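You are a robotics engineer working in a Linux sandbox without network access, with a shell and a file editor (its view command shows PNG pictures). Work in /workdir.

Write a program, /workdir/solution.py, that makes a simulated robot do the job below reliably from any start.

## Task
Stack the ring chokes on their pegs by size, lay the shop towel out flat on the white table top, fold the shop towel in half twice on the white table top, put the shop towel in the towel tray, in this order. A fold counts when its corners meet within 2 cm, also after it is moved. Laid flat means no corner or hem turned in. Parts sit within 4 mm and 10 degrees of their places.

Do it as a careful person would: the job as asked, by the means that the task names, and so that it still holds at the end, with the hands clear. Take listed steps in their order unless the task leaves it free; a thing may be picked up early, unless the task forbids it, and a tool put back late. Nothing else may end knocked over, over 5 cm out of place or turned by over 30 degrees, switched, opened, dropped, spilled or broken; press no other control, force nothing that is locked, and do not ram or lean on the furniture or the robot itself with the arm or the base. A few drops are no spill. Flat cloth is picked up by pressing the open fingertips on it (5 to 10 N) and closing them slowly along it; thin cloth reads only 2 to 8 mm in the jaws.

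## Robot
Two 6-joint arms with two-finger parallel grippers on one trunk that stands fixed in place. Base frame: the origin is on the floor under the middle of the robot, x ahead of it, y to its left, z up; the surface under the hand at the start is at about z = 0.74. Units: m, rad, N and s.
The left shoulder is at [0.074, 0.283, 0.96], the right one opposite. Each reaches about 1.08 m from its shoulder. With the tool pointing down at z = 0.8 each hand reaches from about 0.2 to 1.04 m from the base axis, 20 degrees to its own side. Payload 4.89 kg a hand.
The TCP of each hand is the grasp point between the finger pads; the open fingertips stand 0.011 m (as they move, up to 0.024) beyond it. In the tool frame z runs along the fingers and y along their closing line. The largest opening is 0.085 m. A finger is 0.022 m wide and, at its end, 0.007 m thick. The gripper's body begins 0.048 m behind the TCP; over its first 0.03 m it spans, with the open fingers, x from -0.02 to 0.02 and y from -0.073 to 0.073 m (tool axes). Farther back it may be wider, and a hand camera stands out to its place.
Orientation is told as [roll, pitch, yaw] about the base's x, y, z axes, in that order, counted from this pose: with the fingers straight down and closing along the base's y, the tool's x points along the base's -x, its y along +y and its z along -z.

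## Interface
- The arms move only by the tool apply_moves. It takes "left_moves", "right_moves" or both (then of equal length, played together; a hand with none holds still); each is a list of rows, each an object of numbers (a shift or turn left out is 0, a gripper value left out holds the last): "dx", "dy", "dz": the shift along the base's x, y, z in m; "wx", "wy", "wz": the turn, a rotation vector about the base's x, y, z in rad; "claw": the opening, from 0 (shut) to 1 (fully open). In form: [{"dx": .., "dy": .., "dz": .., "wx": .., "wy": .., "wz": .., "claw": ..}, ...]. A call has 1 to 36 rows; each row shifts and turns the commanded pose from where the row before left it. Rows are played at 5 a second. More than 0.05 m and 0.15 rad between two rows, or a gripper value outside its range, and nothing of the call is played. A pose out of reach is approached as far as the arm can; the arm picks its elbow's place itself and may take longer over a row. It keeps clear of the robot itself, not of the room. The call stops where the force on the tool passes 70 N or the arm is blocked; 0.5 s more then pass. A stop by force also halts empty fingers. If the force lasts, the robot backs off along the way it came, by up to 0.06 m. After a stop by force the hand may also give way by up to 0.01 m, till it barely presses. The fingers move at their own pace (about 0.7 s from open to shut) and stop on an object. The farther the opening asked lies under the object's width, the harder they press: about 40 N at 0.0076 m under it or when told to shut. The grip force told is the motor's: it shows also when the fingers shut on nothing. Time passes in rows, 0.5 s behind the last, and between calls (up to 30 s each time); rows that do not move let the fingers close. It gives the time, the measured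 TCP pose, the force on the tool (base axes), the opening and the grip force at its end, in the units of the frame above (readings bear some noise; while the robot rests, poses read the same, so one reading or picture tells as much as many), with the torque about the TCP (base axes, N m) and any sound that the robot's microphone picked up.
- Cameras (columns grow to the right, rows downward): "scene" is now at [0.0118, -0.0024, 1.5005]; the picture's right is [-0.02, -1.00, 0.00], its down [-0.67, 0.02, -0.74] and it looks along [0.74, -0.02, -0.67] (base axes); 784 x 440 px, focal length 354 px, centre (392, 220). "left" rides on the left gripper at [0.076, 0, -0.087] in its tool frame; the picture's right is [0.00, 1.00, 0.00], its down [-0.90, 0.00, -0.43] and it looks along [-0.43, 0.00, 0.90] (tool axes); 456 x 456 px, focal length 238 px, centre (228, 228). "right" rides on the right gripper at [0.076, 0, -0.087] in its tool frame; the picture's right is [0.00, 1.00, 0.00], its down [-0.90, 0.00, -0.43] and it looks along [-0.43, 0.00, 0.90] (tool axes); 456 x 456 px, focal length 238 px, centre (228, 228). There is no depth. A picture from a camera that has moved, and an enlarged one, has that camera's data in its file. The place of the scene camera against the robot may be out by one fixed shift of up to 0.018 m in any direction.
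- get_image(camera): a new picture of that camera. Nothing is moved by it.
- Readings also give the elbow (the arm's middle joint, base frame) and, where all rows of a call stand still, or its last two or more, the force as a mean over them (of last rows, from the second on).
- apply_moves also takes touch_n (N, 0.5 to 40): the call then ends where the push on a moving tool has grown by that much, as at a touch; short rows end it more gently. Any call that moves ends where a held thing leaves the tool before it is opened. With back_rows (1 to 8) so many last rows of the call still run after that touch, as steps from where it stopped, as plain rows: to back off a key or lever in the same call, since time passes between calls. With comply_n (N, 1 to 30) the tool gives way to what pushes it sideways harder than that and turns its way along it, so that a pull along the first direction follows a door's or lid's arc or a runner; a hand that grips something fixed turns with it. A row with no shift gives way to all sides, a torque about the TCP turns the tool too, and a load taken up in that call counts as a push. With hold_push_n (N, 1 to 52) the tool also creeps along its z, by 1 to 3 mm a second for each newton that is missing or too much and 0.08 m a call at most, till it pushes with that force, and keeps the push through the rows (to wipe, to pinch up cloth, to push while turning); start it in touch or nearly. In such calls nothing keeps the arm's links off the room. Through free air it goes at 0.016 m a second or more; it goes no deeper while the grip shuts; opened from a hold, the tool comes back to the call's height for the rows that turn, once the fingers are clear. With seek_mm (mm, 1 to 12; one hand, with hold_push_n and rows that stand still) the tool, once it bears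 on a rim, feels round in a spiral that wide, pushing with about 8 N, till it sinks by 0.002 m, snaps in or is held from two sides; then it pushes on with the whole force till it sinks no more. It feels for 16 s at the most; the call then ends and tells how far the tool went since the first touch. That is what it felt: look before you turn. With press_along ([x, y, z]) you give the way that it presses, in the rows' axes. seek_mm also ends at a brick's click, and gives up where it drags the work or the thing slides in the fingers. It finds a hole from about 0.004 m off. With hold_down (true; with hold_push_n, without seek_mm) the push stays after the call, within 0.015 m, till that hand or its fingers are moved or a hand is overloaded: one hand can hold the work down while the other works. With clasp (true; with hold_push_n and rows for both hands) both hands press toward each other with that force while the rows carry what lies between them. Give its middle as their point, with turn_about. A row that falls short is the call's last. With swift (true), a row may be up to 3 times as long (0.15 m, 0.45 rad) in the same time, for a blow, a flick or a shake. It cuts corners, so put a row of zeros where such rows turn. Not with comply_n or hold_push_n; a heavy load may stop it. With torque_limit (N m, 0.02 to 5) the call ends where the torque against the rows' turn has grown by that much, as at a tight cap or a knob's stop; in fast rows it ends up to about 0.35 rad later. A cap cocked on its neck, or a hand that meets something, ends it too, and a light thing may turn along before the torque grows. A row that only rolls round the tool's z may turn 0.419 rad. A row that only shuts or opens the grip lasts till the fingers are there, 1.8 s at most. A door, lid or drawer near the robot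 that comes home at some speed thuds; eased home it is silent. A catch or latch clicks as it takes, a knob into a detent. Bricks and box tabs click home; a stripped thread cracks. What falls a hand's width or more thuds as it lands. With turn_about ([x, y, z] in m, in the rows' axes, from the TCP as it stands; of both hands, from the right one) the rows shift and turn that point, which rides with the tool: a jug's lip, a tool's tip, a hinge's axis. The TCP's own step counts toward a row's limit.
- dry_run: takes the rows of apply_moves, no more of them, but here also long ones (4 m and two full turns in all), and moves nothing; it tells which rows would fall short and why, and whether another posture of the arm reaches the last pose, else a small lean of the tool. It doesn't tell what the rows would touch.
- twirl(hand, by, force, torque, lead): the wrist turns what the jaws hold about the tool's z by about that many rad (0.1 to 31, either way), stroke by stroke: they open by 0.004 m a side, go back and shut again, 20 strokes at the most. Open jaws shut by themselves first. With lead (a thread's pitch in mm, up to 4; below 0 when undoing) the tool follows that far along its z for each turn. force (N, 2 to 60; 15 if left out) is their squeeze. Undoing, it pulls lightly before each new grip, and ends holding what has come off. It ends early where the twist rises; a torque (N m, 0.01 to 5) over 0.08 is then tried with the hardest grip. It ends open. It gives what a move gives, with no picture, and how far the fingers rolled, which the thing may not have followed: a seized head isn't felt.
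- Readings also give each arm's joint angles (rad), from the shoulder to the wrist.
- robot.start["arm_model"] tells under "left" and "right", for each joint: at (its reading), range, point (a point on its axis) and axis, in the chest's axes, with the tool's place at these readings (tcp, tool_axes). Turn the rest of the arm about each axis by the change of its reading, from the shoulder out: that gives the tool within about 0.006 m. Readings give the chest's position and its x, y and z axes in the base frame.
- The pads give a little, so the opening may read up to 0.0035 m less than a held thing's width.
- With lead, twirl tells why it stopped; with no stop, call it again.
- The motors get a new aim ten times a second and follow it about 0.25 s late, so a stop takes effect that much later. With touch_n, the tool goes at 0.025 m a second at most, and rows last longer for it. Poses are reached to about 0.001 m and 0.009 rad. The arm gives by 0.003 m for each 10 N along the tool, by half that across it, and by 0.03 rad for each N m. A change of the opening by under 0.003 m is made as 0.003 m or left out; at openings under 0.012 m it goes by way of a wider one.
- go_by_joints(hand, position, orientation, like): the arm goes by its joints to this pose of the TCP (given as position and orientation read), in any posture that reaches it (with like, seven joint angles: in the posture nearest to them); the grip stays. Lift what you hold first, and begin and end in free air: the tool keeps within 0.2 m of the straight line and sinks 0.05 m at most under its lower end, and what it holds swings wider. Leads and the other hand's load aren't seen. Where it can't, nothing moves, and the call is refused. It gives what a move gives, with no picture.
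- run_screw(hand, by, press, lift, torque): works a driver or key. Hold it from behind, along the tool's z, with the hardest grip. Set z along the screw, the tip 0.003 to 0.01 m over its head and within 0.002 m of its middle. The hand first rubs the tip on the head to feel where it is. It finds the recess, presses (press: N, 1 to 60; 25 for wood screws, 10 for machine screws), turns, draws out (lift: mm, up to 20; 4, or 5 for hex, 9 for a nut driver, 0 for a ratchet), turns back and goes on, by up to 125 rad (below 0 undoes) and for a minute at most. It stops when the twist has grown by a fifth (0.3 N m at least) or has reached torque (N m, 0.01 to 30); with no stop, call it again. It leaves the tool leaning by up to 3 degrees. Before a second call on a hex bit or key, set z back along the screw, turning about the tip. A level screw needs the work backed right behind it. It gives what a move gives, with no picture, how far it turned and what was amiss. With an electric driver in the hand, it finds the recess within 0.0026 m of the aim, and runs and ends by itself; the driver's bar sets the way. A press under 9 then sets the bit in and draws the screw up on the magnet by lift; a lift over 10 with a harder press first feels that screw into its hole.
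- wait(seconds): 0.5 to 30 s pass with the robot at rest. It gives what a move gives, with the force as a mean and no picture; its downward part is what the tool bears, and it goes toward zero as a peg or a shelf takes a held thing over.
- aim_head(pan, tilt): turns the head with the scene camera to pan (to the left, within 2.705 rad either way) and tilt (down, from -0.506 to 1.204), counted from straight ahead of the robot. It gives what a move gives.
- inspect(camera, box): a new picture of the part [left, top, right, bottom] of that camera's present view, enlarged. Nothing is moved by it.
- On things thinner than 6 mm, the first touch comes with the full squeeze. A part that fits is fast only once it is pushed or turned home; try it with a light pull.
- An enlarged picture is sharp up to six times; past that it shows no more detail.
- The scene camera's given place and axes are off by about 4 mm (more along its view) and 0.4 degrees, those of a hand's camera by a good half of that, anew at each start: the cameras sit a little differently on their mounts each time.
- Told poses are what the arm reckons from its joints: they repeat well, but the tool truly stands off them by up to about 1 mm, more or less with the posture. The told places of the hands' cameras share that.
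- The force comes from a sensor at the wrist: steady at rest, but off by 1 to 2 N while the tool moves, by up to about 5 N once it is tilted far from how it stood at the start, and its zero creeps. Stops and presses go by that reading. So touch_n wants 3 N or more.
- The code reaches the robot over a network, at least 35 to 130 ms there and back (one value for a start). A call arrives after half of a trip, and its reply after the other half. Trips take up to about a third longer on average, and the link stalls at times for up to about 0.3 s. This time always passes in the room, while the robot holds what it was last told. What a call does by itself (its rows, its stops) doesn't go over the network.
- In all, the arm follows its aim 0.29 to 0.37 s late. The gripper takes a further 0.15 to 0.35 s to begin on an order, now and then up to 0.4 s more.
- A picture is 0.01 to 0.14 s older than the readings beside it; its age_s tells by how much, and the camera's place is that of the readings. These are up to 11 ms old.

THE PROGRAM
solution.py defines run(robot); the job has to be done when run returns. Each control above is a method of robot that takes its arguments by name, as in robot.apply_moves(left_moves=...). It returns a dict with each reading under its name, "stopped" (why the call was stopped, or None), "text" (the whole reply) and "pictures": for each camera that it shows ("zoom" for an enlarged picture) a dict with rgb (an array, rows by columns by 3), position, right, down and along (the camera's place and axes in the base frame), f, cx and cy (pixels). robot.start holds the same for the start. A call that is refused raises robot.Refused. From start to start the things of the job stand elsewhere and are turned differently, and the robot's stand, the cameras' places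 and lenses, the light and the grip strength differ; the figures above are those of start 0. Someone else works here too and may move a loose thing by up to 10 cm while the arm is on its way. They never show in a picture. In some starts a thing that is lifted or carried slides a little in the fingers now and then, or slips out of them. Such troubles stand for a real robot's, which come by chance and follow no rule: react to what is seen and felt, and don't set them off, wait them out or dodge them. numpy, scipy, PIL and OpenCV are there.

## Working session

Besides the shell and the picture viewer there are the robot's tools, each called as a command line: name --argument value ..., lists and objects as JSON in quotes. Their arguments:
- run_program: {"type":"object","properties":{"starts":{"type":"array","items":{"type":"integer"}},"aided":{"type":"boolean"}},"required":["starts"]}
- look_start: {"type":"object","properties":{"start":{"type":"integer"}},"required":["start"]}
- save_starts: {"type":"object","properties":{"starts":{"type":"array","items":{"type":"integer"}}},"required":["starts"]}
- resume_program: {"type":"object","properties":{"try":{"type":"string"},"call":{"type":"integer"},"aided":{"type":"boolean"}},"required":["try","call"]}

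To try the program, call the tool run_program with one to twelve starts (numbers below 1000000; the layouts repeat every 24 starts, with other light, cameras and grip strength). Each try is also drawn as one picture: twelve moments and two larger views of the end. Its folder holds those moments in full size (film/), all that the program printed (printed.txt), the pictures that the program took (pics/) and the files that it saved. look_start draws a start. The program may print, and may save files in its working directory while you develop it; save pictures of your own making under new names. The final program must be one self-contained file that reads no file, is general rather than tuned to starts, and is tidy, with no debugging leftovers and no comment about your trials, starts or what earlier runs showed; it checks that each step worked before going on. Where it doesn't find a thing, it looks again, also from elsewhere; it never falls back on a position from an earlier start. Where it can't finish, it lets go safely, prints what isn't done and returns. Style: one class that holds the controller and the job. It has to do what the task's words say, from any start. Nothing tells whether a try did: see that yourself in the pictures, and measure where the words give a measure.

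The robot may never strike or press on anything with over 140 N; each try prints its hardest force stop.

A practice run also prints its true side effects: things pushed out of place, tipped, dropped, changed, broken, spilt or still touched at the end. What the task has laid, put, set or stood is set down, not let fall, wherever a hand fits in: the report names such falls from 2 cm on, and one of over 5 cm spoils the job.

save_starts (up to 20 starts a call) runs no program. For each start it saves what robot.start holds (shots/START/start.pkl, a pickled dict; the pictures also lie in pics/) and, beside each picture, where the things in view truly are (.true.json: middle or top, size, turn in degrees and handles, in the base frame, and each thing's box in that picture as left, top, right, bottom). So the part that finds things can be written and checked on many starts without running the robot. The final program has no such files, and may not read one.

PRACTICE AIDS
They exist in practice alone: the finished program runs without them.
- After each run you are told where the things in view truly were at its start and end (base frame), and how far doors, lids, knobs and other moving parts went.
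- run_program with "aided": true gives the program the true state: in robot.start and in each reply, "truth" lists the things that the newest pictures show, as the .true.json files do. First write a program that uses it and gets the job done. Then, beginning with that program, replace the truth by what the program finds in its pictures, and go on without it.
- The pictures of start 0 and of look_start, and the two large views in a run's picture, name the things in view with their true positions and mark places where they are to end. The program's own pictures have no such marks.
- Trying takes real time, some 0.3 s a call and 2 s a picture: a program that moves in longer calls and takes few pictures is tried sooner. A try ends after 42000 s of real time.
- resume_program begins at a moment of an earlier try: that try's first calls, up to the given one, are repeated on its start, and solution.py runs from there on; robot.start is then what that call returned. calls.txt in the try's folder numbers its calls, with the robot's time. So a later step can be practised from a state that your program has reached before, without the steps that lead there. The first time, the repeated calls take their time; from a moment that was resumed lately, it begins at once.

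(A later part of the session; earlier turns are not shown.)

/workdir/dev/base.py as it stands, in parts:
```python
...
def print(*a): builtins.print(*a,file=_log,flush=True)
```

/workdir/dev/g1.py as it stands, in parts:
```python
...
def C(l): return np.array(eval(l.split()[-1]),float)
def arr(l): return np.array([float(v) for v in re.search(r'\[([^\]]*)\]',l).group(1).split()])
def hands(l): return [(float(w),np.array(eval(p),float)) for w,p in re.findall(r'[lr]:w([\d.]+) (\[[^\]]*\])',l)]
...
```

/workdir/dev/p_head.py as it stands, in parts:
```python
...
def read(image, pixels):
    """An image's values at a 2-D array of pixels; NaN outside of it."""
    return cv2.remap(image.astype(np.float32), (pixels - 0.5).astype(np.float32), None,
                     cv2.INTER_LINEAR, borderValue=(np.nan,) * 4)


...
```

```bash
cd /workdir; ls runs | tail -40; for s in 6 9 12 4; do echo "== $s"; grep -n -E "^  (bow|plan|take|over|folded|to go|in |hang|within|ends)|^END" runs/037_start$s/log.txt | cut -c1-330 | tail -22; done
```

```text
034_start22
034_start23
034_start4
034_start6
035_start1
035_start12
035_start16
035_start17
035_start18
035_start19
035_start20
035_start21
035_start23
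035_start5
035_start6
035_start9
036_start0
036_start10
036_start11
036_start13
036_start14
036_start15
036_start2
036_start22
036_start3
036_start4
036_start7
036_start8
037_start1
037_start10
037_start11
037_start12
037_start14
037_start19
037_start22
037_start23
037_start3
037_start4
037_start6
037_start9
== 6
77:  take t496 n253 l:w2.0 [588,72,747] lean0.95 r:w1.6 [588,-232,746] lean0.95 open 1.0 maxgap 587 [[574,-257,756],[1032,-238,744],[1027,117,741],[571,91,759]]
78:  plan [ 981.   84.  996. -224.  572.   92.  569. -253. 1034. -239. 1029.  114.    0.]
79:  to go [16.5 12.5] open 0.53 maxgap 367 [[994,-249,780],[1031,-238,744],[1027,117,741],[975,103,785]]
80:  over t503 n259 l:w2.0 [995,85,765] lean0.34 r:w1.6 [1011,-223,765] lean0.21 open 0.51 maxgap 366 [[1007,-248,781],[1031,-238,744],[1027,117,741],[989,104,785]]
81:  folded [ 10. -15.  10.  -4.] 1.007 [7. 3. 8. 2.] 12 t512 n263  open 0.51 maxgap 365 [[1038,-248,742],[1032,-238,741],[1027,117,741],[1029,106,742]]
84:  folded [-3. 28. -6.  9.] 1.031 [3. 4. 1. 5.] 20 t534 n273  open 0.52 maxgap 363 [[969,92,742],[959,86,741],[606,84,741],[616,85,743]]
85:  ends [ 605.   63.  596. -123.] open 0.52 maxgap 363 [[969,92,742],[959,86,741],[606,84,741],[616,85,743]]
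88:  ends [ 563.   68.  566. -120.] open 0.51 maxgap 362 [[933,104,742],[923,97,741],[571,85,733],[579,85,741]]
89:  take t559 n286 l:w2.7 [588,68,748] lean0.95 r:w2.7 [588,-120,747] lean0.95 open 0.51 maxgap 359 [[930,105,742],[921,99,741],[572,83,759],[578,84,756]]
90:  plan [ 901.   84.  897. -108.  564.   88.  571. -139.  950. -121.  929.  102.    0.]
91:  over t564 n290 l:w2.3 [900,84,764] lean0.00 r:w2.3 [897,-108,765] lean0.00 open 0.27 maxgap 40 [[940,104,742],[930,98,741],[900,99,784],[901,99,776]]
92:  folded [  -1. -156.    1. -177.] 0.525 [3. 6. 1. 3.] 20 t573 n294  open 0.27 maxgap 13 [[941,104,742],[931,98,741],[930,100,747],[929,100,746]]
93:  folded [-2. 19.  0. -2.] 1.042 [3. 5. 1. 2.] 20 t573 n295  open 0.27 maxgap 13 [[941,104,742],[931,98,741],[930,100,747],[929,100,746]]
96:  folded [-3. 19. -1. -1.] 1.042 [3. 6. 1. 2.] 20 t582 n301  open 0.27 maxgap 13 [[941,104,742],[931,98,741],[930,100,747],[929,100,746]]
101:  ends [630. 160. 606. -18.] open 0.27 maxgap 13 [[608,-39,742],[618,-33,741],[619,-35,747],[620,-35,746]]
104:  ends [561. 166. 561. -18.] open 0.27 maxgap 11 [[569,-39,737],[578,-33,738],[578,-34,747],[579,-34,745]]
105:  take t652 n326 l:w4.3 [589,166,747] lean0.95 r:w4.7 [588,-18,748] lean0.96 open 0.26 maxgap 12 [[568,-37,761],[578,-31,754],[576,-32,758],[577,-32,756]]
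106:  hang t662 n330 l:w4.3 [912,-126,968] lean0.60 r:w3.9 [914,-313,964] lean0.30 open 0.07 maxgap 7 [[906,-332,988],[909,-326,977],[911,-328,980],[910,-328,977]]
107:  in t669 n334 l:w4.3 [740,-127,766] lean0.75 r:w3.9 [741,-315,766] lean0.75 open 0.25 maxgap 9 [[724,-333,784],[731,-328,775],[731,-329,779],[732,-329,777]]
108:  within [-44. -10.]
111:  folded [-7. 20.  6. -1.] 1.121 [10.  3.  1.  5.] 7 t691 n348  open 0.27 maxgap 16 [[706,-331,745],[717,-326,745],[721,-327,751],[722,-328,750]]
115:END t707 n354  1795 open 0.27 maxgap 18 [[705,-655,745],[717,-649,745],[721,-650,751],[722,-650,750]]
== 9
77:  take t488 n257 l:w2.0 [588,69,746] lean0.95 r:w1.7 [587,-236,746] lean0.95 open 1.0 maxgap 587 [[576,-262,754],[1034,-240,744],[1026,115,741],[570,87,759]]
78:  plan [ 981.   84. 1000. -226.  569.   90.  569. -257. 1036. -241. 1027.  112.    1.]
79:  to go [11.5  9.5] open 0.52 maxgap 366 [[998,-251,777],[1034,-240,744],[1027,114,741],[976,101,785]]
80:  over t496 n263 l:w2.0 [991,84,766] lean0.30 r:w1.7 [1011,-226,764] lean0.21 open 0.51 maxgap 365 [[1008,-251,778],[1034,-240,744],[1027,114,741],[985,102,786]]
81:  folded [  8. -15.  10.  -3.] 1.012 [7. 4. 7. 2.] 12 t505 n267  open 0.51 maxgap 365 [[1037,-251,742],[1034,-240,741],[1027,114,741],[1028,103,743]]
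84:  folded [-4. 24. -5. 11.] 1.032 [1. 4. 1. 5.] 16 t527 n277  open 0.52 maxgap 364 [[968,93,742],[958,89,741],[604,83,741],[614,83,743]]
85:  ends [ 603.   62.  597. -124.] open 0.52 maxgap 364 [[968,93,742],[958,89,741],[604,83,741],[614,83,743]]
88:  ends [ 563.   63.  566. -122.] open 0.52 maxgap 363 [[932,104,742],[921,100,741],[570,83,733],[578,84,742]]
89:  take t552 n290 l:w2.3 [588,63,747] lean0.96 r:w2.3 [588,-122,747] lean0.95 open 0.52 maxgap 360 [[929,106,742],[918,102,741],[570,81,760],[576,81,756]]
90:  plan [ 900.   82.  897. -107.  564.   83.  571. -142.  947. -123.  928.  103.    1.]
91:  over t557 n294 l:w2.3 [900,82,764] lean0.01 r:w2.3 [897,-107,765] lean0.01 open 0.27 maxgap 42 [[942,104,742],[931,101,741],[900,100,787],[901,100,778]]
92:  folded [  -0. -159.    0. -177.] 0.526 [2. 4. 0. 1.] 17 t567 n298  open 0.27 maxgap 12 [[942,104,742],[931,101,741],[932,101,746],[930,101,744]]
93:  folded [-0. 16. -1. -3.] 1.045 [2. 4. 0. 2.] 17 t567 n299  open 0.27 maxgap 12 [[942,104,742],[931,101,741],[932,101,746],[930,101,744]]
96:  folded [-1. 16. -1. -2.] 1.045 [3. 4. 0. 2.] 17 t576 n305  open 0.27 maxgap 12 [[942,104,742],[931,101,741],[932,101,746],[930,101,744]]
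101:  ends [630. 176. 607. -16.] open 0.26 maxgap 12 [[608,-37,742],[619,-34,741],[618,-34,746],[620,-34,744]]
104:  ends [555. 171. 561. -14.] open 0.27 maxgap 12 [[569,-38,737],[579,-34,739],[577,-34,746],[580,-34,744]]
105:  take t648 n330 l:w4.1 [588,171,747] lean0.95 r:w4.1 [588,-14,749] lean0.96 open 0.26 maxgap 10 [[567,-34,763],[577,-31,755],[574,-32,760],[576,-31,757]]
106:  hang t658 n334 l:w4.1 [913,-123,966] lean0.60 r:w4.1 [912,-310,966] lean0.30 open 0.06 maxgap 6 [[904,-331,991],[907,-328,978],[909,-328,982],[909,-327,979]]
107:  in t664 n338 l:w4.1 [741,-122,767] lean0.75 r:w4.1 [740,-310,766] lean0.75 open 0.26 maxgap 9 [[722,-330,784],[731,-327,774],[730,-328,779],[731,-327,776]]
108:  within [-43. -10.]
111:  folded [-6. 21.  6.  2.] 1.129 [10.  3.  1.  6.] 6 t688 n352  open 0.27 maxgap 16 [[707,-331,745],[719,-328,745],[721,-328,750],[723,-328,749]]
115:END t703 n358  1780 open 0.27 maxgap 17 [[707,-655,745],[720,-652,745],[722,-652,750],[724,-652,749]]
== 12
77:  take t476 n258 l:w2.0 [588,68,746] lean0.95 r:w1.6 [588,-238,746] lean0.95 open 1.0 maxgap 587 [[577,-263,754],[1034,-240,745],[1026,115,741],[571,86,759]]
78:  plan [ 981.   83. 1001. -226.  571.   88.  571. -258. 1036. -241. 1027.  112.    1.]
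79:  to go [14.5 10.5] open 0.52 maxgap 367 [[998,-252,777],[1034,-240,745],[1028,114,741],[974,101,785]]
80:  over t484 n264 l:w1.6 [992,84,765] lean0.30 r:w1.6 [1013,-226,764] lean0.21 open 0.51 maxgap 365 [[1010,-251,777],[1034,-240,745],[1028,114,741],[986,102,786]]
81:  folded [ 10. -12.   9.  -4.] 1.006 [6. 1. 7. 2.] 12 t492 n268  open 0.51 maxgap 364 [[1041,-250,742],[1034,-240,741],[1028,114,741],[1030,104,742]]
84:  folded [-4. 27. -5. 10.] 1.033 [2. 4. 1. 5.] 19 t513 n278  open 0.52 maxgap 365 [[968,93,741],[958,87,741],[603,82,741],[614,84,743]]
85:  ends [ 603.   62.  597. -125.] open 0.52 maxgap 365 [[968,93,741],[958,87,741],[603,82,741],[614,84,743]]
88:  ends [ 565.   62.  566. -123.] open 0.52 maxgap 364 [[932,104,741],[922,97,741],[569,83,734],[578,85,742]]
89:  take t537 n291 l:w2.4 [587,62,748] lean0.95 r:w2.4 [588,-123,746] lean0.95 open 0.52 maxgap 360 [[929,105,741],[919,99,741],[570,80,760],[577,82,756]]
90:  plan [ 900.   79.  895. -111.  563.   82.  572. -143.  950. -122.  927.  103.    1.]
91:  over t542 n295 l:w2.4 [900,79,764] lean0.01 r:w2.4 [895,-111,766] lean0.00 open 0.27 maxgap 43 [[943,103,741],[932,97,741],[900,97,786],[901,99,777]]
92:  folded [  -0. -160.    3. -179.] 0.525 [2. 6. 0. 3.] 18 t551 n299  open 0.27 maxgap 13 [[943,103,742],[932,97,741],[935,97,747],[932,99,746]]
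93:  folded [-1. 14.  3. -4.] 1.041 [2. 5. 0. 2.] 18 t551 n300  open 0.27 maxgap 13 [[943,103,742],[932,97,741],[935,97,747],[932,99,746]]
96:  folded [-2. 15.  2. -4.] 1.04 [2. 5. 1. 2.] 18 t560 n306  open 0.27 maxgap 13 [[943,103,742],[932,97,741],[935,97,747],[932,99,746]]
101:  ends [630. 169. 604. -16.] open 0.26 maxgap 12 [[606,-37,742],[617,-32,741],[615,-31,747],[617,-33,746]]
104:  ends [556. 170. 561. -16.] open 0.26 maxgap 12 [[569,-38,737],[579,-31,739],[576,-31,746],[578,-32,746]]
105:  take t629 n331 l:w4.0 [587,170,747] lean0.96 r:w4.4 [589,-17,749] lean0.96 open 0.26 maxgap 11 [[568,-34,762],[578,-29,755],[574,-28,761],[576,-29,758]]
106:  hang t639 n335 l:w4.0 [909,-123,966] lean0.57 r:w4.0 [908,-312,965] lean0.30 open 0.07 maxgap 8 [[900,-330,989],[903,-324,977],[904,-323,983],[904,-325,979]]
107:  in t645 n339 l:w4.0 [737,-122,767] lean0.75 r:w4.0 [737,-313,767] lean0.76 open 0.25 maxgap 9 [[719,-330,785],[727,-325,775],[724,-323,781],[726,-325,778]]
108:  within [-45. -11.]
111:  folded [-6. 22.  6. -3.] 1.116 [11.  4.  0.  6.] 7 t667 n353  open 0.27 maxgap 16 [[701,-329,745],[713,-324,745],[715,-324,752],[716,-325,750]]
115:END t682 n359  1807 open 0.27 maxgap 16 [[701,-654,745],[713,-649,745],[715,-648,751],[716,-650,750]]
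== 4
82:  to go [23.  16.5] open 0.53 maxgap 365 [[997,-252,782],[1033,-243,744],[1032,111,741],[980,101,782]]
83:  over t514 n270 l:w1.6 [1004,84,766] lean0.35 r:w1.6 [1020,-228,765] lean0.24 open 0.51 maxgap 361 [[1016,-250,782],[1033,-243,744],[1032,111,741],[998,103,783]]
84:  folded [10. -9.  7. -1.] 1.015 [6. 1. 6. 2.] 9 t522 n274  open 0.52 maxgap 361 [[1044,-250,742],[1034,-244,741],[1032,111,741],[1029,104,743]]
87:  folded [-2. 26. -3.  7.] 1.034 [2. 5. 0. 4.] 18 t544 n284  open 0.52 maxgap 360 [[965,95,742],[958,84,741],[605,80,741],[611,79,743]]
88:  ends [ 604.   60.  596. -128.] open 0.52 maxgap 360 [[965,95,742],[958,84,741],[605,80,741],[611,79,743]]
91:  ends [ 564.   59.  566. -127.] open 0.52 maxgap 358 [[927,108,742],[921,97,741],[570,81,732],[573,80,742]]
92:  take t568 n297 l:w2.6 [588,59,747] lean0.95 r:w2.6 [588,-127,747] lean0.95 open 0.52 maxgap 355 [[923,111,742],[917,99,741],[570,78,760],[573,76,758]]
93:  plan [ 896.   82.  898. -108.  562.   79.  572. -147.  949. -119.  923.  107.    1.]
94:  over t572 n301 l:w2.6 [896,82,765] lean0.00 r:w2.6 [897,-108,766] lean0.00 open 0.26 maxgap 36 [[931,110,742],[924,99,741],[896,101,788],[897,99,782]]
95:  folded [  -1. -154.    5. -174.] 0.534 [4. 6. 0. 3.] 17 t582 n305  open 0.27 maxgap 13 [[931,110,742],[925,99,741],[927,104,746],[929,102,744]]
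96:  folded [-2. 21.  4.  2.] 1.059 [4. 6. 1. 3.] 18 t582 n306  open 0.27 maxgap 13 [[931,110,742],[925,99,741],[927,104,746],[929,102,744]]
99:  folded [-2. 21.  4.  1.] 1.058 [3. 5. 1. 3.] 18 t591 n312  open 0.27 maxgap 13 [[931,110,742],[925,99,741],[927,104,746],[929,102,744]]
104:  ends [634. 178. 604. -17.] open 0.27 maxgap 13 [[604,-38,742],[612,-28,741],[609,-32,746],[608,-30,744]]
107:  ends [550. 172. 562. -17.] open 0.26 maxgap 13 [[569,-39,734],[575,-28,735],[571,-32,743],[570,-31,739]]
111:  ends [616. 173. 621. -21.] open 0.27 maxgap 13 [[625,-42,742],[631,-31,741],[630,-34,746],[628,-33,744]]
114:  ends [558. 172. 562. -19.] open 0.27 maxgap 13 [[569,-42,735],[575,-31,736],[572,-34,744],[570,-33,740]]
115:  take t691 n351 l:w3.8 [588,173,747] lean0.96 r:w4.5 [589,-19,749] lean0.96 open 0.26 maxgap 12 [[569,-40,762],[576,-30,756],[572,-31,762],[571,-30,762]]
116:  hang t701 n355 l:w3.8 [909,-113,966] lean0.54 r:w4.5 [909,-308,965] lean0.29 open 0.06 maxgap 10 [[901,-329,988],[903,-319,980],[904,-319,986],[903,-319,987]]
117:  in t707 n359 l:w3.8 [736,-114,766] lean0.75 r:w4.5 [735,-309,767] lean0.76 open 0.25 maxgap 12 [[719,-330,784],[724,-319,777],[722,-320,784],[721,-320,783]]
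118:  within [-51. -13.]
121:  folded [-10.   6.   2.  -0.] 1.09 [13.  3.  0.  6.] 6 t729 n373  open 0.27 maxgap 11 [[703,-329,746],[710,-321,745],[710,-322,750],[706,-321,748]]
125:END t745 n379  1880 open 0.27 maxgap 11 [[700,-655,746],[707,-647,745],[708,-647,750],[704,-646,748]]
```

```bash
cd /workdir/dev; cat > g8.py <<'EOF'
# fold 2: how the far corners creep, and the landing
import sys,re,glob,numpy as np
from g1 import C,hands,arr
np.set_printoptions(linewidth=220,precision=1,suppress=True)
rows=[]
for run in sys.argv[1:]:
  for f in sorted(glob.glob(f'/workdir/runs/{run}_start*/log.txt'),key=lambda f:int(re.search(r'start(\d+)',f).group(1))):
    L=open(f).read().split('\n'); n=int(re.search(r'start(\d+)',f).group(1))
    I=[i for i,l in enumerate(L) if l.startswith('  plan')]
    if len(I)<2: continue
    try:
      i=I[-1]; prev=lambda t:[l for l in L[:i] if l.startswith(t)][-1]; nxt=lambda t:next(l for l in L[i:] if l.startswith(t))
      c0,c2,c3=C(prev('  take')),C(nxt('  over')),C(nxt('  folded'))
      o=np.argsort(c0[:,0]); near=sorted(o[:2],key=lambda k:-c0[k,2]); far=sorted(o[2:],key=lambda k:-c0[k,0])
      O=hands(nxt('  over')); T=hands(prev('  take')); end=[l for l in L if l.startswith('END')]; c4=C(end[0])
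      h=int(np.argmin([abs(o_[1][1]-c2[near[0],1]) for o_ in O]))
      bow=[l for l in L if l.startswith('  bow')]
      r=dict(run=run,n=n,h=h,tipfar=O[h][1][0]-c0[far[0],0],other=O[1-h][1][0]-c0[far[0],0],creep=c3[far[0],0]-c0[far[0],0],land=c3[near,0].mean()-O[h][1][0],
        sep=c3[far[0],0]-c3[far[1],0],up=c3[near,0].mean()-c3[far[0],0],upend=-(c4[near,0].mean()-c4[far[0],0]),sepend=c4[far[1],0]-c4[far[0],0],bite=T[h][1][0]-c0[near,0].mean(),gap=int(re.search(r'maxgap (\d+)',end[0]).group(1)))
      rows.append(r); print(' '.join(f'{k} {v:5.1f}' if isinstance(v,float) else f'{k} {v:>3}' for k,v in r.items()),bow[-1][5:] if bow else '')
    except Exception as e: print(run,n,'skip',repr(e))
EOF
python3 g8.py 030 033 034 035 036 037
```

```text
run 030 n 100 h   0 tipfar -34.0 other -16.0 creep   0.0 land  33.0 sep   9.0 up  -1.0 upend  -4.5 sepend  10.0 bite  16.5 gap  10 
run 030 n 107 h   0 tipfar -30.0 other -11.0 creep   0.0 land  32.0 sep   6.0 up   2.0 upend  -0.5 sepend   7.0 bite  17.0 gap  11 
run 030 n 110 h   0 tipfar -33.0 other -18.0 creep   0.0 land  32.0 sep   9.0 up  -1.0 upend  -5.5 sepend  10.0 bite  15.0 gap  10 
run 030 n 112 h   0 tipfar -46.0 other -23.0 creep   0.0 land  31.5 sep   9.0 up -14.5 upend -19.5 sepend  11.0 bite  16.0 gap  20 
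run 030 n 115 h   0 tipfar -32.0 other -20.0 creep   0.0 land  32.0 sep   9.0 up   0.0 upend  -4.0 sepend  10.0 bite  15.0 gap  10 
run 030 n 116 h   0 tipfar -33.0 other -12.0 creep   1.0 land  30.5 sep   7.0 up  -3.5 upend  -7.5 sepend   8.0 bite  16.0 gap  17 
run 030 n 117 h   0 tipfar -30.0 other  -7.0 creep   2.0 land  30.5 sep   9.0 up  -1.5 upend  -5.5 sepend  11.0 bite  15.0 gap  13 
run 030 n 119 h   0 tipfar -36.0 other -18.0 creep   0.0 land  33.0 sep  10.0 up  -3.0 upend  -5.5 sepend  11.0 bite  16.0 gap  12 
run 030 n 127 h   0 tipfar -32.0 other -16.0 creep   1.0 land  31.5 sep   9.0 up  -1.5 upend  -4.0 sepend  10.0 bite  15.5 gap  11 
run 030 n 133 h   0 tipfar -31.0 other -13.0 creep   0.0 land  32.5 sep   8.0 up   1.5 upend  -1.0 sepend   9.0 bite  15.0 gap  11 
run 030 n 135 h   0 tipfar -36.0 other -20.0 creep   0.0 land  31.0 sep   8.0 up  -5.0 upend  -7.5 sepend   9.0 bite  16.0 gap  12 
run 030 n 138 h   0 tipfar -33.0 other -19.0 creep   0.0 land  33.5 sep  11.0 up   0.5 upend  -4.5 sepend  13.0 bite  15.0 gap  14 
run 033 n   0 h   0 tipfar -34.0 other -12.0 creep   1.0 land  30.5 sep   6.0 up  -4.5 upend  -7.0 sepend   7.0 bite  15.5 gap  15  0 8.3
run 033 n   1 h   0 tipfar -38.0 other -24.0 creep   1.0 land  30.0 sep   6.0 up  -9.0 upend -12.0 sepend   6.0 bite  16.5 gap  14  0 7.9
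run 033 n   2 h   0 tipfar -37.0 other -25.0 creep   0.0 land  33.5 sep  13.0 up  -3.5 upend  -8.5 sepend  14.0 bite  14.0 gap  14  0 7.2
run 033 n   3 h   0 tipfar -41.0 other -25.0 creep   0.0 land  32.5 sep   9.0 up  -8.5 upend -11.0 sepend  10.0 bite  14.0 gap  15  0 6.3
run 033 n   5 h   0 tipfar -41.0 other -17.0 creep   0.0 land  33.5 sep   7.0 up  -7.5 upend  -7.0 sepend   7.0 bite  18.5 gap  14  0 8.6
run 033 n   7 h   0 tipfar -38.0 other -28.0 creep   1.0 land  30.5 sep  10.0 up  -8.5 upend -12.0 sepend  11.0 bite  14.0 gap  16  0 8.0
run 033 n   8 h   0 tipfar -39.0 other -31.0 creep   1.0 land  30.0 sep   8.0 up -10.0 upend -13.0 sepend  10.0 bite  15.5 gap  17  0 8.0
run 033 n   9 h   0 tipfar -37.0 other -24.0 creep   1.0 land  31.5 sep   7.0 up  -6.5 upend -10.0 sepend   8.0 bite  18.0 gap  16  0 7.0
run 033 n  12 h   0 tipfar -40.0 other -30.0 creep   1.0 land  33.0 sep  10.0 up  -8.0 upend -11.0 sepend  11.0 bite  17.0 gap  16  0 8.3
run 033 n  13 h   0 tipfar -39.0 other -35.0 creep   4.0 land  31.0 sep   9.0 up -12.0 upend -15.0 sepend   8.0 bite  15.0 gap  18  0 8.7
run 033 n  14 h   0 tipfar -40.0 other -27.0 creep   0.0 land  33.0 sep   8.0 up  -7.0 upend  -9.0 sepend   9.0 bite  15.5 gap  16  0 8.7
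run 033 n  16 h   0 tipfar -37.0 other -27.0 creep   0.0 land  31.0 sep   9.0 up  -6.0 upend  -9.0 sepend  10.0 bite  15.0 gap  14  0 8.2
run 034 n   4 h   0 tipfar -34.0 other -26.0 creep   2.0 land  30.5 sep   7.0 up  -5.5 upend  -6.5 sepend   7.0 bite  16.0 gap  15  0 8.3
run 034 n   6 h   0 tipfar -36.0 other -21.0 creep   2.0 land  31.0 sep   5.0 up  -7.0 upend  -7.5 sepend   4.0 bite  18.5 gap  16  0 8.3
run 034 n  10 h   0 tipfar -36.0 other -30.0 creep   0.0 land  32.0 sep   9.0 up  -4.0 upend  -7.5 sepend  10.0 bite  15.0 gap  12  0 6.0
run 034 n  11 h   0 tipfar -35.0 other -31.0 creep   4.0 land  32.0 sep   8.0 up  -7.0 upend -10.0 sepend   9.0 bite  14.5 gap  16  0 7.9
run 034 n  15 h   0 tipfar -34.0 other -27.0 creep   1.0 land  30.0 sep   9.0 up  -5.0 upend  -8.0 sepend  10.0 bite  16.0 gap  13  0 7.7
run 034 n  17 h   1 tipfar -31.0 other -42.0 creep   0.0 land  32.0 sep   8.0 up   1.0 upend  -2.0 sepend   7.0 bite  15.5 gap  12  1 -7.9
run 034 n  18 h   1 tipfar -35.0 other -39.0 creep  -2.0 land  35.0 sep   6.0 up   2.0 upend  -0.0 sepend   6.0 bite  14.5 gap  25  1 -7.2
run 034 n  19 h   1 tipfar -32.0 other -41.0 creep  -1.0 land  35.0 sep   6.0 up   4.0 upend   2.0 sepend   5.0 bite  14.0 gap  25  1 -7.2
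run 034 n  21 h   1 tipfar -34.0 other -19.0 creep  -1.0 land  40.5 sep  10.0 up   7.5 upend   5.5 sepend   8.0 bite  15.0 gap  17  1 -8.1
run 034 n  22 h   1 tipfar -32.0 other -17.0 creep  -2.0 land  35.0 sep   7.0 up   5.0 upend   2.5 sepend   6.0 bite  15.0 gap  11  1 -7.9
run 034 n  23 h   0 tipfar -31.0 other -38.0 creep   0.0 land  32.5 sep   3.0 up   1.5 upend  -1.5 sepend   4.0 bite  14.5 gap  28  0 -9.6
run 035 n   1 h   0 tipfar -29.0 other -28.0 creep   5.0 land  29.0 sep   8.0 up  -5.0 upend  -6.5 sepend   9.0 bite  15.0 gap  13  0 7.9
run 035 n   5 h   0 tipfar -34.0 other -31.0 creep   4.0 land  34.5 sep   9.0 up  -3.5 upend  -5.5 sepend  10.0 bite  16.5 gap  11  0 7.9
run 035 n   6 h   0 tipfar -34.0 other -35.0 creep   3.0 land  30.5 sep  10.0 up  -6.5 upend -10.0 sepend  11.0 bite  14.0 gap  16  0 7.3
run 035 n   9 h   0 tipfar -31.0 other -32.0 creep   6.0 land  32.0 sep   9.0 up  -5.0 upend  -9.0 sepend   9.0 bite  16.0 gap  13  0 8.1
run 035 n  12 h   0 tipfar -34.0 other -32.0 creep   3.0 land  30.0 sep  11.0 up  -7.0 upend -10.5 sepend  12.0 bite  14.5 gap  14  0 7.8
run 035 n  16 h   1 tipfar -36.0 other -17.0 creep  -4.0 land  34.5 sep   7.0 up   2.5 upend  -1.0 sepend   7.0 bite  14.0 gap  10  1 -9.4
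run 035 n  17 h   1 tipfar -38.0 other -15.0 creep  -4.0 land  34.5 sep   6.0 up   0.5 upend  -3.0 sepend   7.0 bite  14.0 gap   9  1 -8.8
run 035 n  18 h   1 tipfar -40.0 other -12.0 creep  -3.0 land  32.5 sep   5.0 up  -4.5 upend  -8.0 sepend   7.0 bite  15.0 gap   9  1 -9.1
run 035 n  19 h   1 tipfar -36.0 other  -9.0 creep  -2.0 land  32.5 sep   4.0 up  -1.5 upend  -3.0 sepend   5.0 bite  14.0 gap  14  1 -7.6
run 035 n  20 h   1 tipfar -41.0 other -12.0 creep  -4.0 land  32.0 sep   5.0 up  -5.0 upend  -9.5 sepend   5.0 bite  14.5 gap  15  1 -9.1
run 035 n  21 h   1 tipfar -40.0 other -17.0 creep  -3.0 land  31.5 sep   6.0 up  -5.5 upend  -8.5 sepend   5.0 bite  13.0 gap  12  1 -9.0
run 035 n  23 h   1 tipfar -31.0 other -19.0 creep   3.0 land  30.0 sep   8.0 up  -4.0 upend  -8.0 sepend   7.0 bite  16.5 gap  16  1 7.3
run 036 n   0 h   0 tipfar -28.0 other -31.0 creep   8.0 land  32.0 sep  10.0 up  -4.0 upend  -8.0 sepend  11.0 bite  15.0 gap  13  0 8.9
run 036 n   2 h   0 tipfar -30.0 other -32.0 creep   9.0 land  31.5 sep  11.0 up  -7.5 upend -12.0 sepend  13.0 bite  15.5 gap  14  0 7.8
run 036 n   3 h   0 tipfar -27.0 other -31.0 creep  11.0 land  31.0 sep  10.0 up  -7.0 upend  -9.5 sepend  11.0 bite  15.0 gap  15  0 8.2
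run 036 n   4 h   0 tipfar -28.0 other -29.0 creep   6.0 land  31.0 sep   7.0 up  -3.0 upend  -6.0 sepend   7.0 bite  16.0 gap  17  0 7.3
run 036 n   7 h   0 tipfar -28.0 other -26.0 creep   4.0 land  31.0 sep  11.0 up  -1.0 upend  -6.5 sepend  13.0 bite  15.5 gap  13  0 7.5
run 036 n   8 h   1 tipfar -39.0 other -15.0 creep  -6.0 land  30.0 sep   4.0 up  -3.0 upend  -6.0 sepend   5.0 bite  13.0 gap  12  1 -8.2
run 036 n  10 h   1 tipfar -41.0 other  -9.0 creep  -3.0 land  35.0 sep   8.0 up  -3.0 upend  -4.0 sepend   9.0 bite  14.5 gap  16  1 -7.6
run 036 n  11 h   1 tipfar -38.0 other -11.0 creep  -5.0 land  26.5 sep   6.0 up  -6.5 upend -10.0 sepend   7.0 bite  12.5 gap  15  1 -7.8
run 036 n  13 h   1 tipfar -40.0 other -15.0 creep  -4.0 land  30.5 sep   7.0 up  -5.5 upend  -8.0 sepend   7.0 bite  13.0 gap  10  1 -9.1
run 036 n  14 h   1 tipfar -27.0 other -21.0 creep  10.0 land  36.0 sep   2.0 up  -1.0 upend  -4.0 sepend   3.0 bite  19.0 gap  21  1 8.4
run 036 n  15 h   0 tipfar -26.0 other -22.0 creep   2.0 land  30.0 sep   7.0 up   2.0 upend  -3.5 sepend   8.0 bite  16.0 gap  13  0 7.4
run 036 n  22 h   1 tipfar -29.0 other -24.0 creep   5.0 land  35.0 sep   2.0 up   1.0 upend  -3.0 sepend   3.0 bite  19.5 gap  21  1 6.4
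run 037 n   1 h   0 tipfar -27.0 other -22.0 creep   7.0 land  30.0 sep   6.0 up  -4.0 upend  -6.5 sepend   6.0 bite  17.0 gap  12  0 7.8
run 037 n   3 h   0 tipfar -29.0 other -24.0 creep   8.0 land  30.5 sep   7.0 up  -6.5 upend -11.0 sepend   7.0 bite  16.0 gap  13  0 7.8
run 037 n   4 h   0 tipfar -27.0 other -26.0 creep   8.0 land  32.0 sep   6.0 up  -3.0 upend  -6.0 sepend   7.0 bite  16.5 gap  11  0 8.4
run 037 n   6 h   0 tipfar -30.0 other -33.0 creep  11.0 land  29.5 sep  10.0 up -11.5 upend -16.5 sepend  12.0 bite  13.0 gap  18  0 7.6
run 037 n   9 h   0 tipfar -29.0 other -32.0 creep  13.0 land  31.0 sep  11.0 up -11.0 upend -16.0 sepend  13.0 bite  15.0 gap  17  0 8.5
run 037 n  10 h   1 tipfar -42.0 other -15.0 creep  -6.0 land  33.0 sep   7.0 up  -3.0 upend  -4.5 sepend   7.0 bite  13.5 gap   9  1 -8.4
run 037 n  11 h   1 tipfar -39.0 other -17.0 creep  -7.0 land  29.0 sep   6.0 up  -3.0 upend  -6.0 sepend   8.0 bite  13.0 gap  13  1 -7.8
run 037 n  12 h   0 tipfar -29.0 other -34.0 creep  14.0 land  33.5 sep  11.0 up  -9.5 upend -14.5 sepend  12.0 bite  13.5 gap  16  0 8.2
run 037 n  14 h   1 tipfar -27.0 other -25.0 creep  10.0 land  30.5 sep   2.0 up  -6.5 upend -10.5 sepend   2.0 bite  17.5 gap  13  1 8.2
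run 037 n  19 h   1 tipfar -36.0 other -12.0 creep  -6.0 land  30.5 sep   6.0 up   0.5 upend  -3.0 sepend   9.0 bite  12.0 gap   9  1 -7.9
run 037 n  22 h   1 tipfar -33.0 other -13.0 creep   9.0 land  39.5 sep   4.0 up  -2.5 upend  -6.5 sepend   5.0 bite  18.5 gap  16  1 4.1
run 037 n  23 h   1 tipfar -38.0 other  -8.0 creep  -5.0 land  31.0 sep   6.0 up  -2.0 upend  -7.5 sepend   8.0 bite  15.5 gap  11  1 -7.2
```

```bash
cd /workdir/dev; cat g5.py; cat > g9.py <<'EOF'
# fold 2: crease-side length before/after
import sys,re,glob,numpy as np
from g1 import C,hands,arr
np.set_printoptions(linewidth=220,precision=1,suppress=True)
for run in sys.argv[1:]:
  out=[]
  for f in sorted(glob.glob(f'/workdir/runs/{run}_start*/log.txt'),key=lambda f:int(re.search(r'start(\d+)',f).group(1))):
    L=open(f).read().split('\n'); n=int(re.search(r'start(\d+)',f).group(1))
    I=[i for i,l in enumerate(L) if l.startswith('  plan')]
    if len(I)<2: continue
    try:
      i=I[-1]; prev=lambda t:[l for l in L[:i] if l.startswith(t)][-1]; nxt=lambda t:[l for l in L[i:] if l.startswith(t)]
      c2=C(nxt('  over')[0]); c0=C(prev('  take')); O=hands(nxt('  over')[0]); o=np.argsort(c0[:,0]); far=sorted(o[2:],key=lambda k:-c0[k,0])
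      h=int(np.argmin([abs(o_[1][1]-c2[o[0],1]) for o_ in O]))
      k=1 if h==0 else 3
      before=351+arr(prev('  folded'))[k]; after=175.5+arr(nxt('  folded')[1])[k]; tray=175.5+arr(nxt('  folded')[-1])[4-k]
      end=[l for l in L if l.startswith('END')]; bow=[l for l in L if l.startswith('  bow')]
      print(run,f'{n:3d} h{h} tipfar {O[h][1][0]-c0[far[0],0]:4.0f} other {O[1-h][1][0]-c0[far[0],0]:4.0f} before {before:.0f} after {after:.0f} tray {tray:.0f} miss {2*after-before:4.0f}',re.search(r'maxgap \d+',end[0]).group(0),bow[-1][5:] if bow else '')
    except Exception as e: print(run,n,'skip',repr(e))
EOF
python3 g9.py 030 034 035 036 037
```

```text
# side pictures redrawn on upright planes with a 10 mm grid
import sys,pickle,cv2,numpy as np
out,run,tag=sys.argv[1:4]; T=[]
for n in sys.argv[4].split(','):
    try: P=pickle.load(open(f'runs/{run}_start{n}/side_{tag}.pkl','rb'))
    except Exception: continue
    im=np.clip(P['rgb'][...,::-1]*(210/np.percentile(P['rgb'],90)),0,255).astype(np.uint8).copy()
    def pr(p): l=(np.array(p)-P['position'])@P['axes'].T; return tuple(np.round(P['centre']+P['f']*l[:2]/l[2]).astype(int).tolist())
    s=np.r_[P['spot'],.755]; ax=(0,1,0) if tag=='traynear' else (1,0,0)
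    a,b=np.array(pr(s)),np.array(pr(s+.02*np.array(ax))); c,d=np.array(pr(s)),np.array(pr(s+(0,0,.02)))
    cv2.line(im,(20,430),(20+int(np.linalg.norm(b-a)),430),(0,255,0),3); cv2.line(im,(20,420),tuple(int(v) for v in (20,420)+(d-c)),(255,255,0),3)
    v=open(f'runs/{run}_start{n}/log.txt').readline().strip()
    cv2.putText(im,v,(4,18),0,.6,(255,0,0),2); T.append(cv2.resize(im,(400,400)))
while len(T)%4: T.append(np.zeros_like(T[0]))
cv2.imwrite(out,np.vstack([np.hstack(T[i:i+4]) for i in range(0,len(T),4)]))
030 100 h0 tipfar  -34 other  -16 before 370 after 190 tray 196 miss    9 maxgap 10 
030 107 h0 tipfar  -30 other  -11 before 378 after 206 tray 186 miss   33 maxgap 11 
030 110 h0 tipfar  -33 other  -18 before 377 after 202 tray 186 miss   28 maxgap 10 
030 112 h0 tipfar  -46 other  -23 before 371 after 196 tray 174 miss   20 maxgap 20 
030 115 h0 tipfar  -32 other  -20 before 377 after 200 tray 184 miss   24 maxgap 10 
030 116 h0 tipfar  -33 other  -12 before 370 after 202 tray 174 miss   33 maxgap 17 
030 117 h0 tipfar  -30 other   -7 before 381 after 208 tray 176 miss   34 maxgap 13 
030 119 h0 tipfar  -36 other  -18 before 378 after 206 tray 180 miss   33 maxgap 12 
030 127 h0 tipfar  -32 other  -16 before 378 after 202 tray 182 miss   27 maxgap 11 
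030 133 h0 tipfar  -31 other  -13 before 373 after 192 tray 194 miss   12 maxgap 11 
030 135 h0 tipfar  -36 other  -20 before 374 after 198 tray 184 miss   21 maxgap 12 
030 138 h0 tipfar  -33 other  -19 before 376 after 204 tray 180 miss   31 maxgap 14 
034   4 h0 tipfar  -34 other  -26 before 366 after 174 tray 184 miss  -19 maxgap 15  0 8.3
034   6 h0 tipfar  -36 other  -21 before 365 after 186 tray 186 miss    8 maxgap 16  0 8.3
034  10 h0 tipfar  -36 other  -30 before 373 after 192 tray 184 miss   12 maxgap 12  0 6.0
034  11 h0 tipfar  -35 other  -31 before 368 after 172 tray 194 miss  -23 maxgap 16  0 7.9
034  15 h0 tipfar  -34 other  -27 before 376 after 194 tray 180 miss   13 maxgap 13  0 7.7
034  17 h1 tipfar  -31 other  -42 before 358 after 174 tray 198 miss  -11 maxgap 12  1 -7.9
034  18 h1 tipfar  -35 other  -39 before 358 after 176 tray 192 miss   -5 maxgap 25  1 -7.2
034  19 h1 tipfar  -32 other  -41 before 363 after 178 tray 188 miss   -6 maxgap 25  1 -7.2
034  21 h1 tipfar  -34 other  -19 before 352 after 186 tray 186 miss   19 maxgap 17  1 -8.1
034  22 h1 tipfar  -32 other  -17 before 349 after 184 tray 186 miss   18 maxgap 11  1 -7.9
034  23 h0 tipfar  -31 other  -38 before 361 after 176 tray 196 miss  -10 maxgap 28  0 -9.6
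035   1 h0 tipfar  -29 other  -28 before 379 after 194 tray 174 miss    8 maxgap 13  0 7.9
035   5 h0 tipfar  -34 other  -31 before 376 after 196 tray 180 miss   15 maxgap 11  0 7.9
035   6 h0 tipfar  -34 other  -35 before 377 after 192 tray 170 miss    8 maxgap 16  0 7.3
035   9 h0 tipfar  -31 other  -32 before 376 after 196 tray 176 miss   15 maxgap 13  0 8.1
035  12 h0 tipfar  -34 other  -32 before 377 after 194 tray 176 miss   10 maxgap 14  0 7.8
035  16 h1 tipfar  -36 other  -17 before 370 after 188 tray 188 miss    5 maxgap 10  1 -9.4
035  17 h1 tipfar  -38 other  -15 before 365 after 178 tray 190 miss   -8 maxgap 9  1 -8.8
035  18 h1 tipfar  -40 other  -12 before 366 after 184 tray 188 miss    1 maxgap 9  1 -9.1
035  19 h1 tipfar  -36 other   -9 before 366 after 182 tray 178 miss   -1 maxgap 14  1 -7.6
035  20 h1 tipfar  -41 other  -12 before 366 after 184 tray 188 miss    1 maxgap 15  1 -9.1
035  21 h1 tipfar  -40 other  -17 before 369 after 184 tray 188 miss   -2 maxgap 12  1 -9.0
035  23 h1 tipfar  -31 other  -19 before 375 after 198 tray 178 miss   20 maxgap 16  1 7.3
036   0 h0 tipfar  -28 other  -31 before 377 after 196 tray 180 miss   14 maxgap 13  0 8.9
036   2 h0 tipfar  -30 other  -32 before 377 after 190 tray 176 miss    4 maxgap 14  0 7.8
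036   3 h0 tipfar  -27 other  -31 before 377 after 196 tray 176 miss   14 maxgap 15  0 8.2
036   4 h0 tipfar  -28 other  -29 before 375 after 192 tray 182 miss   10 maxgap 17  0 7.3
036   7 h0 tipfar  -28 other  -26 before 377 after 198 tray 178 miss   18 maxgap 13  0 7.5
036   8 h1 tipfar  -39 other  -15 before 370 after 190 tray 190 miss   11 maxgap 12  1 -8.2
036  10 h1 tipfar  -41 other   -9 before 368 after 190 tray 178 miss   13 maxgap 16  1 -7.6
036  11 h1 tipfar  -38 other  -11 before 368 after 178 tray 188 miss  -11 maxgap 15  1 -7.8
036  13 h1 tipfar  -40 other  -15 before 369 after 182 tray 190 miss   -6 maxgap 10  1 -9.1
036  14 h1 tipfar  -27 other  -21 before 375 after 190 tray 180 miss    6 maxgap 21  1 8.4
036  15 h0 tipfar  -26 other  -22 before 379 after 198 tray 176 miss   16 maxgap 13  0 7.4
036  22 h1 tipfar  -29 other  -24 before 376 after 198 tray 178 miss   19 maxgap 21  1 6.4
037   1 h0 tipfar  -27 other  -22 before 378 after 198 tray 176 miss   19 maxgap 12  0 7.8
037   3 h0 tipfar  -29 other  -24 before 376 after 198 tray 178 miss   19 maxgap 13  0 7.8
037   4 h0 tipfar  -27 other  -26 before 377 after 196 tray 176 miss   16 maxgap 11  0 8.4
037   6 h0 tipfar  -30 other  -33 before 379 after 194 tray 174 miss   10 maxgap 18  0 7.6
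037   9 h0 tipfar  -29 other  -32 before 375 after 192 tray 178 miss    8 maxgap 17  0 8.5
037  10 h1 tipfar  -42 other  -15 before 370 after 186 tray 188 miss    3 maxgap 9  1 -8.4
037  11 h1 tipfar  -39 other  -17 before 367 after 186 tray 190 miss    6 maxgap 13  1 -7.8
037  12 h0 tipfar  -29 other  -34 before 378 after 190 tray 172 miss    1 maxgap 16  0 8.2
037  14 h1 tipfar  -27 other  -25 before 376 after 190 tray 176 miss    5 maxgap 13  1 8.2
037  19 h1 tipfar  -36 other  -12 before 365 after 184 tray 196 miss    2 maxgap 9  1 -7.9
037  22 h1 tipfar  -33 other  -13 before 378 after 200 tray 176 miss   21 maxgap 16  1 4.1
037  23 h1 tipfar  -38 other   -8 before 372 after 188 tray 186 miss    5 maxgap 11  1 -7.2
```

```bash
cd /workdir; python3 dev/g5.py dev/v.png 037 fold 1 3 4 6 9 12 10 11 19 14 22 23
```

```text
(no output)
```

```bash
cd /workdir; python3 dev/g5.py dev/v.png 037 fold 1,3,4,6,9,12,10,11,19,14,22,23; python3 dev/g5.py dev/v2.png 037 trayside 1,3,4,6,9,12,10,11,19,14,22,23
```

```text
(no output)
```

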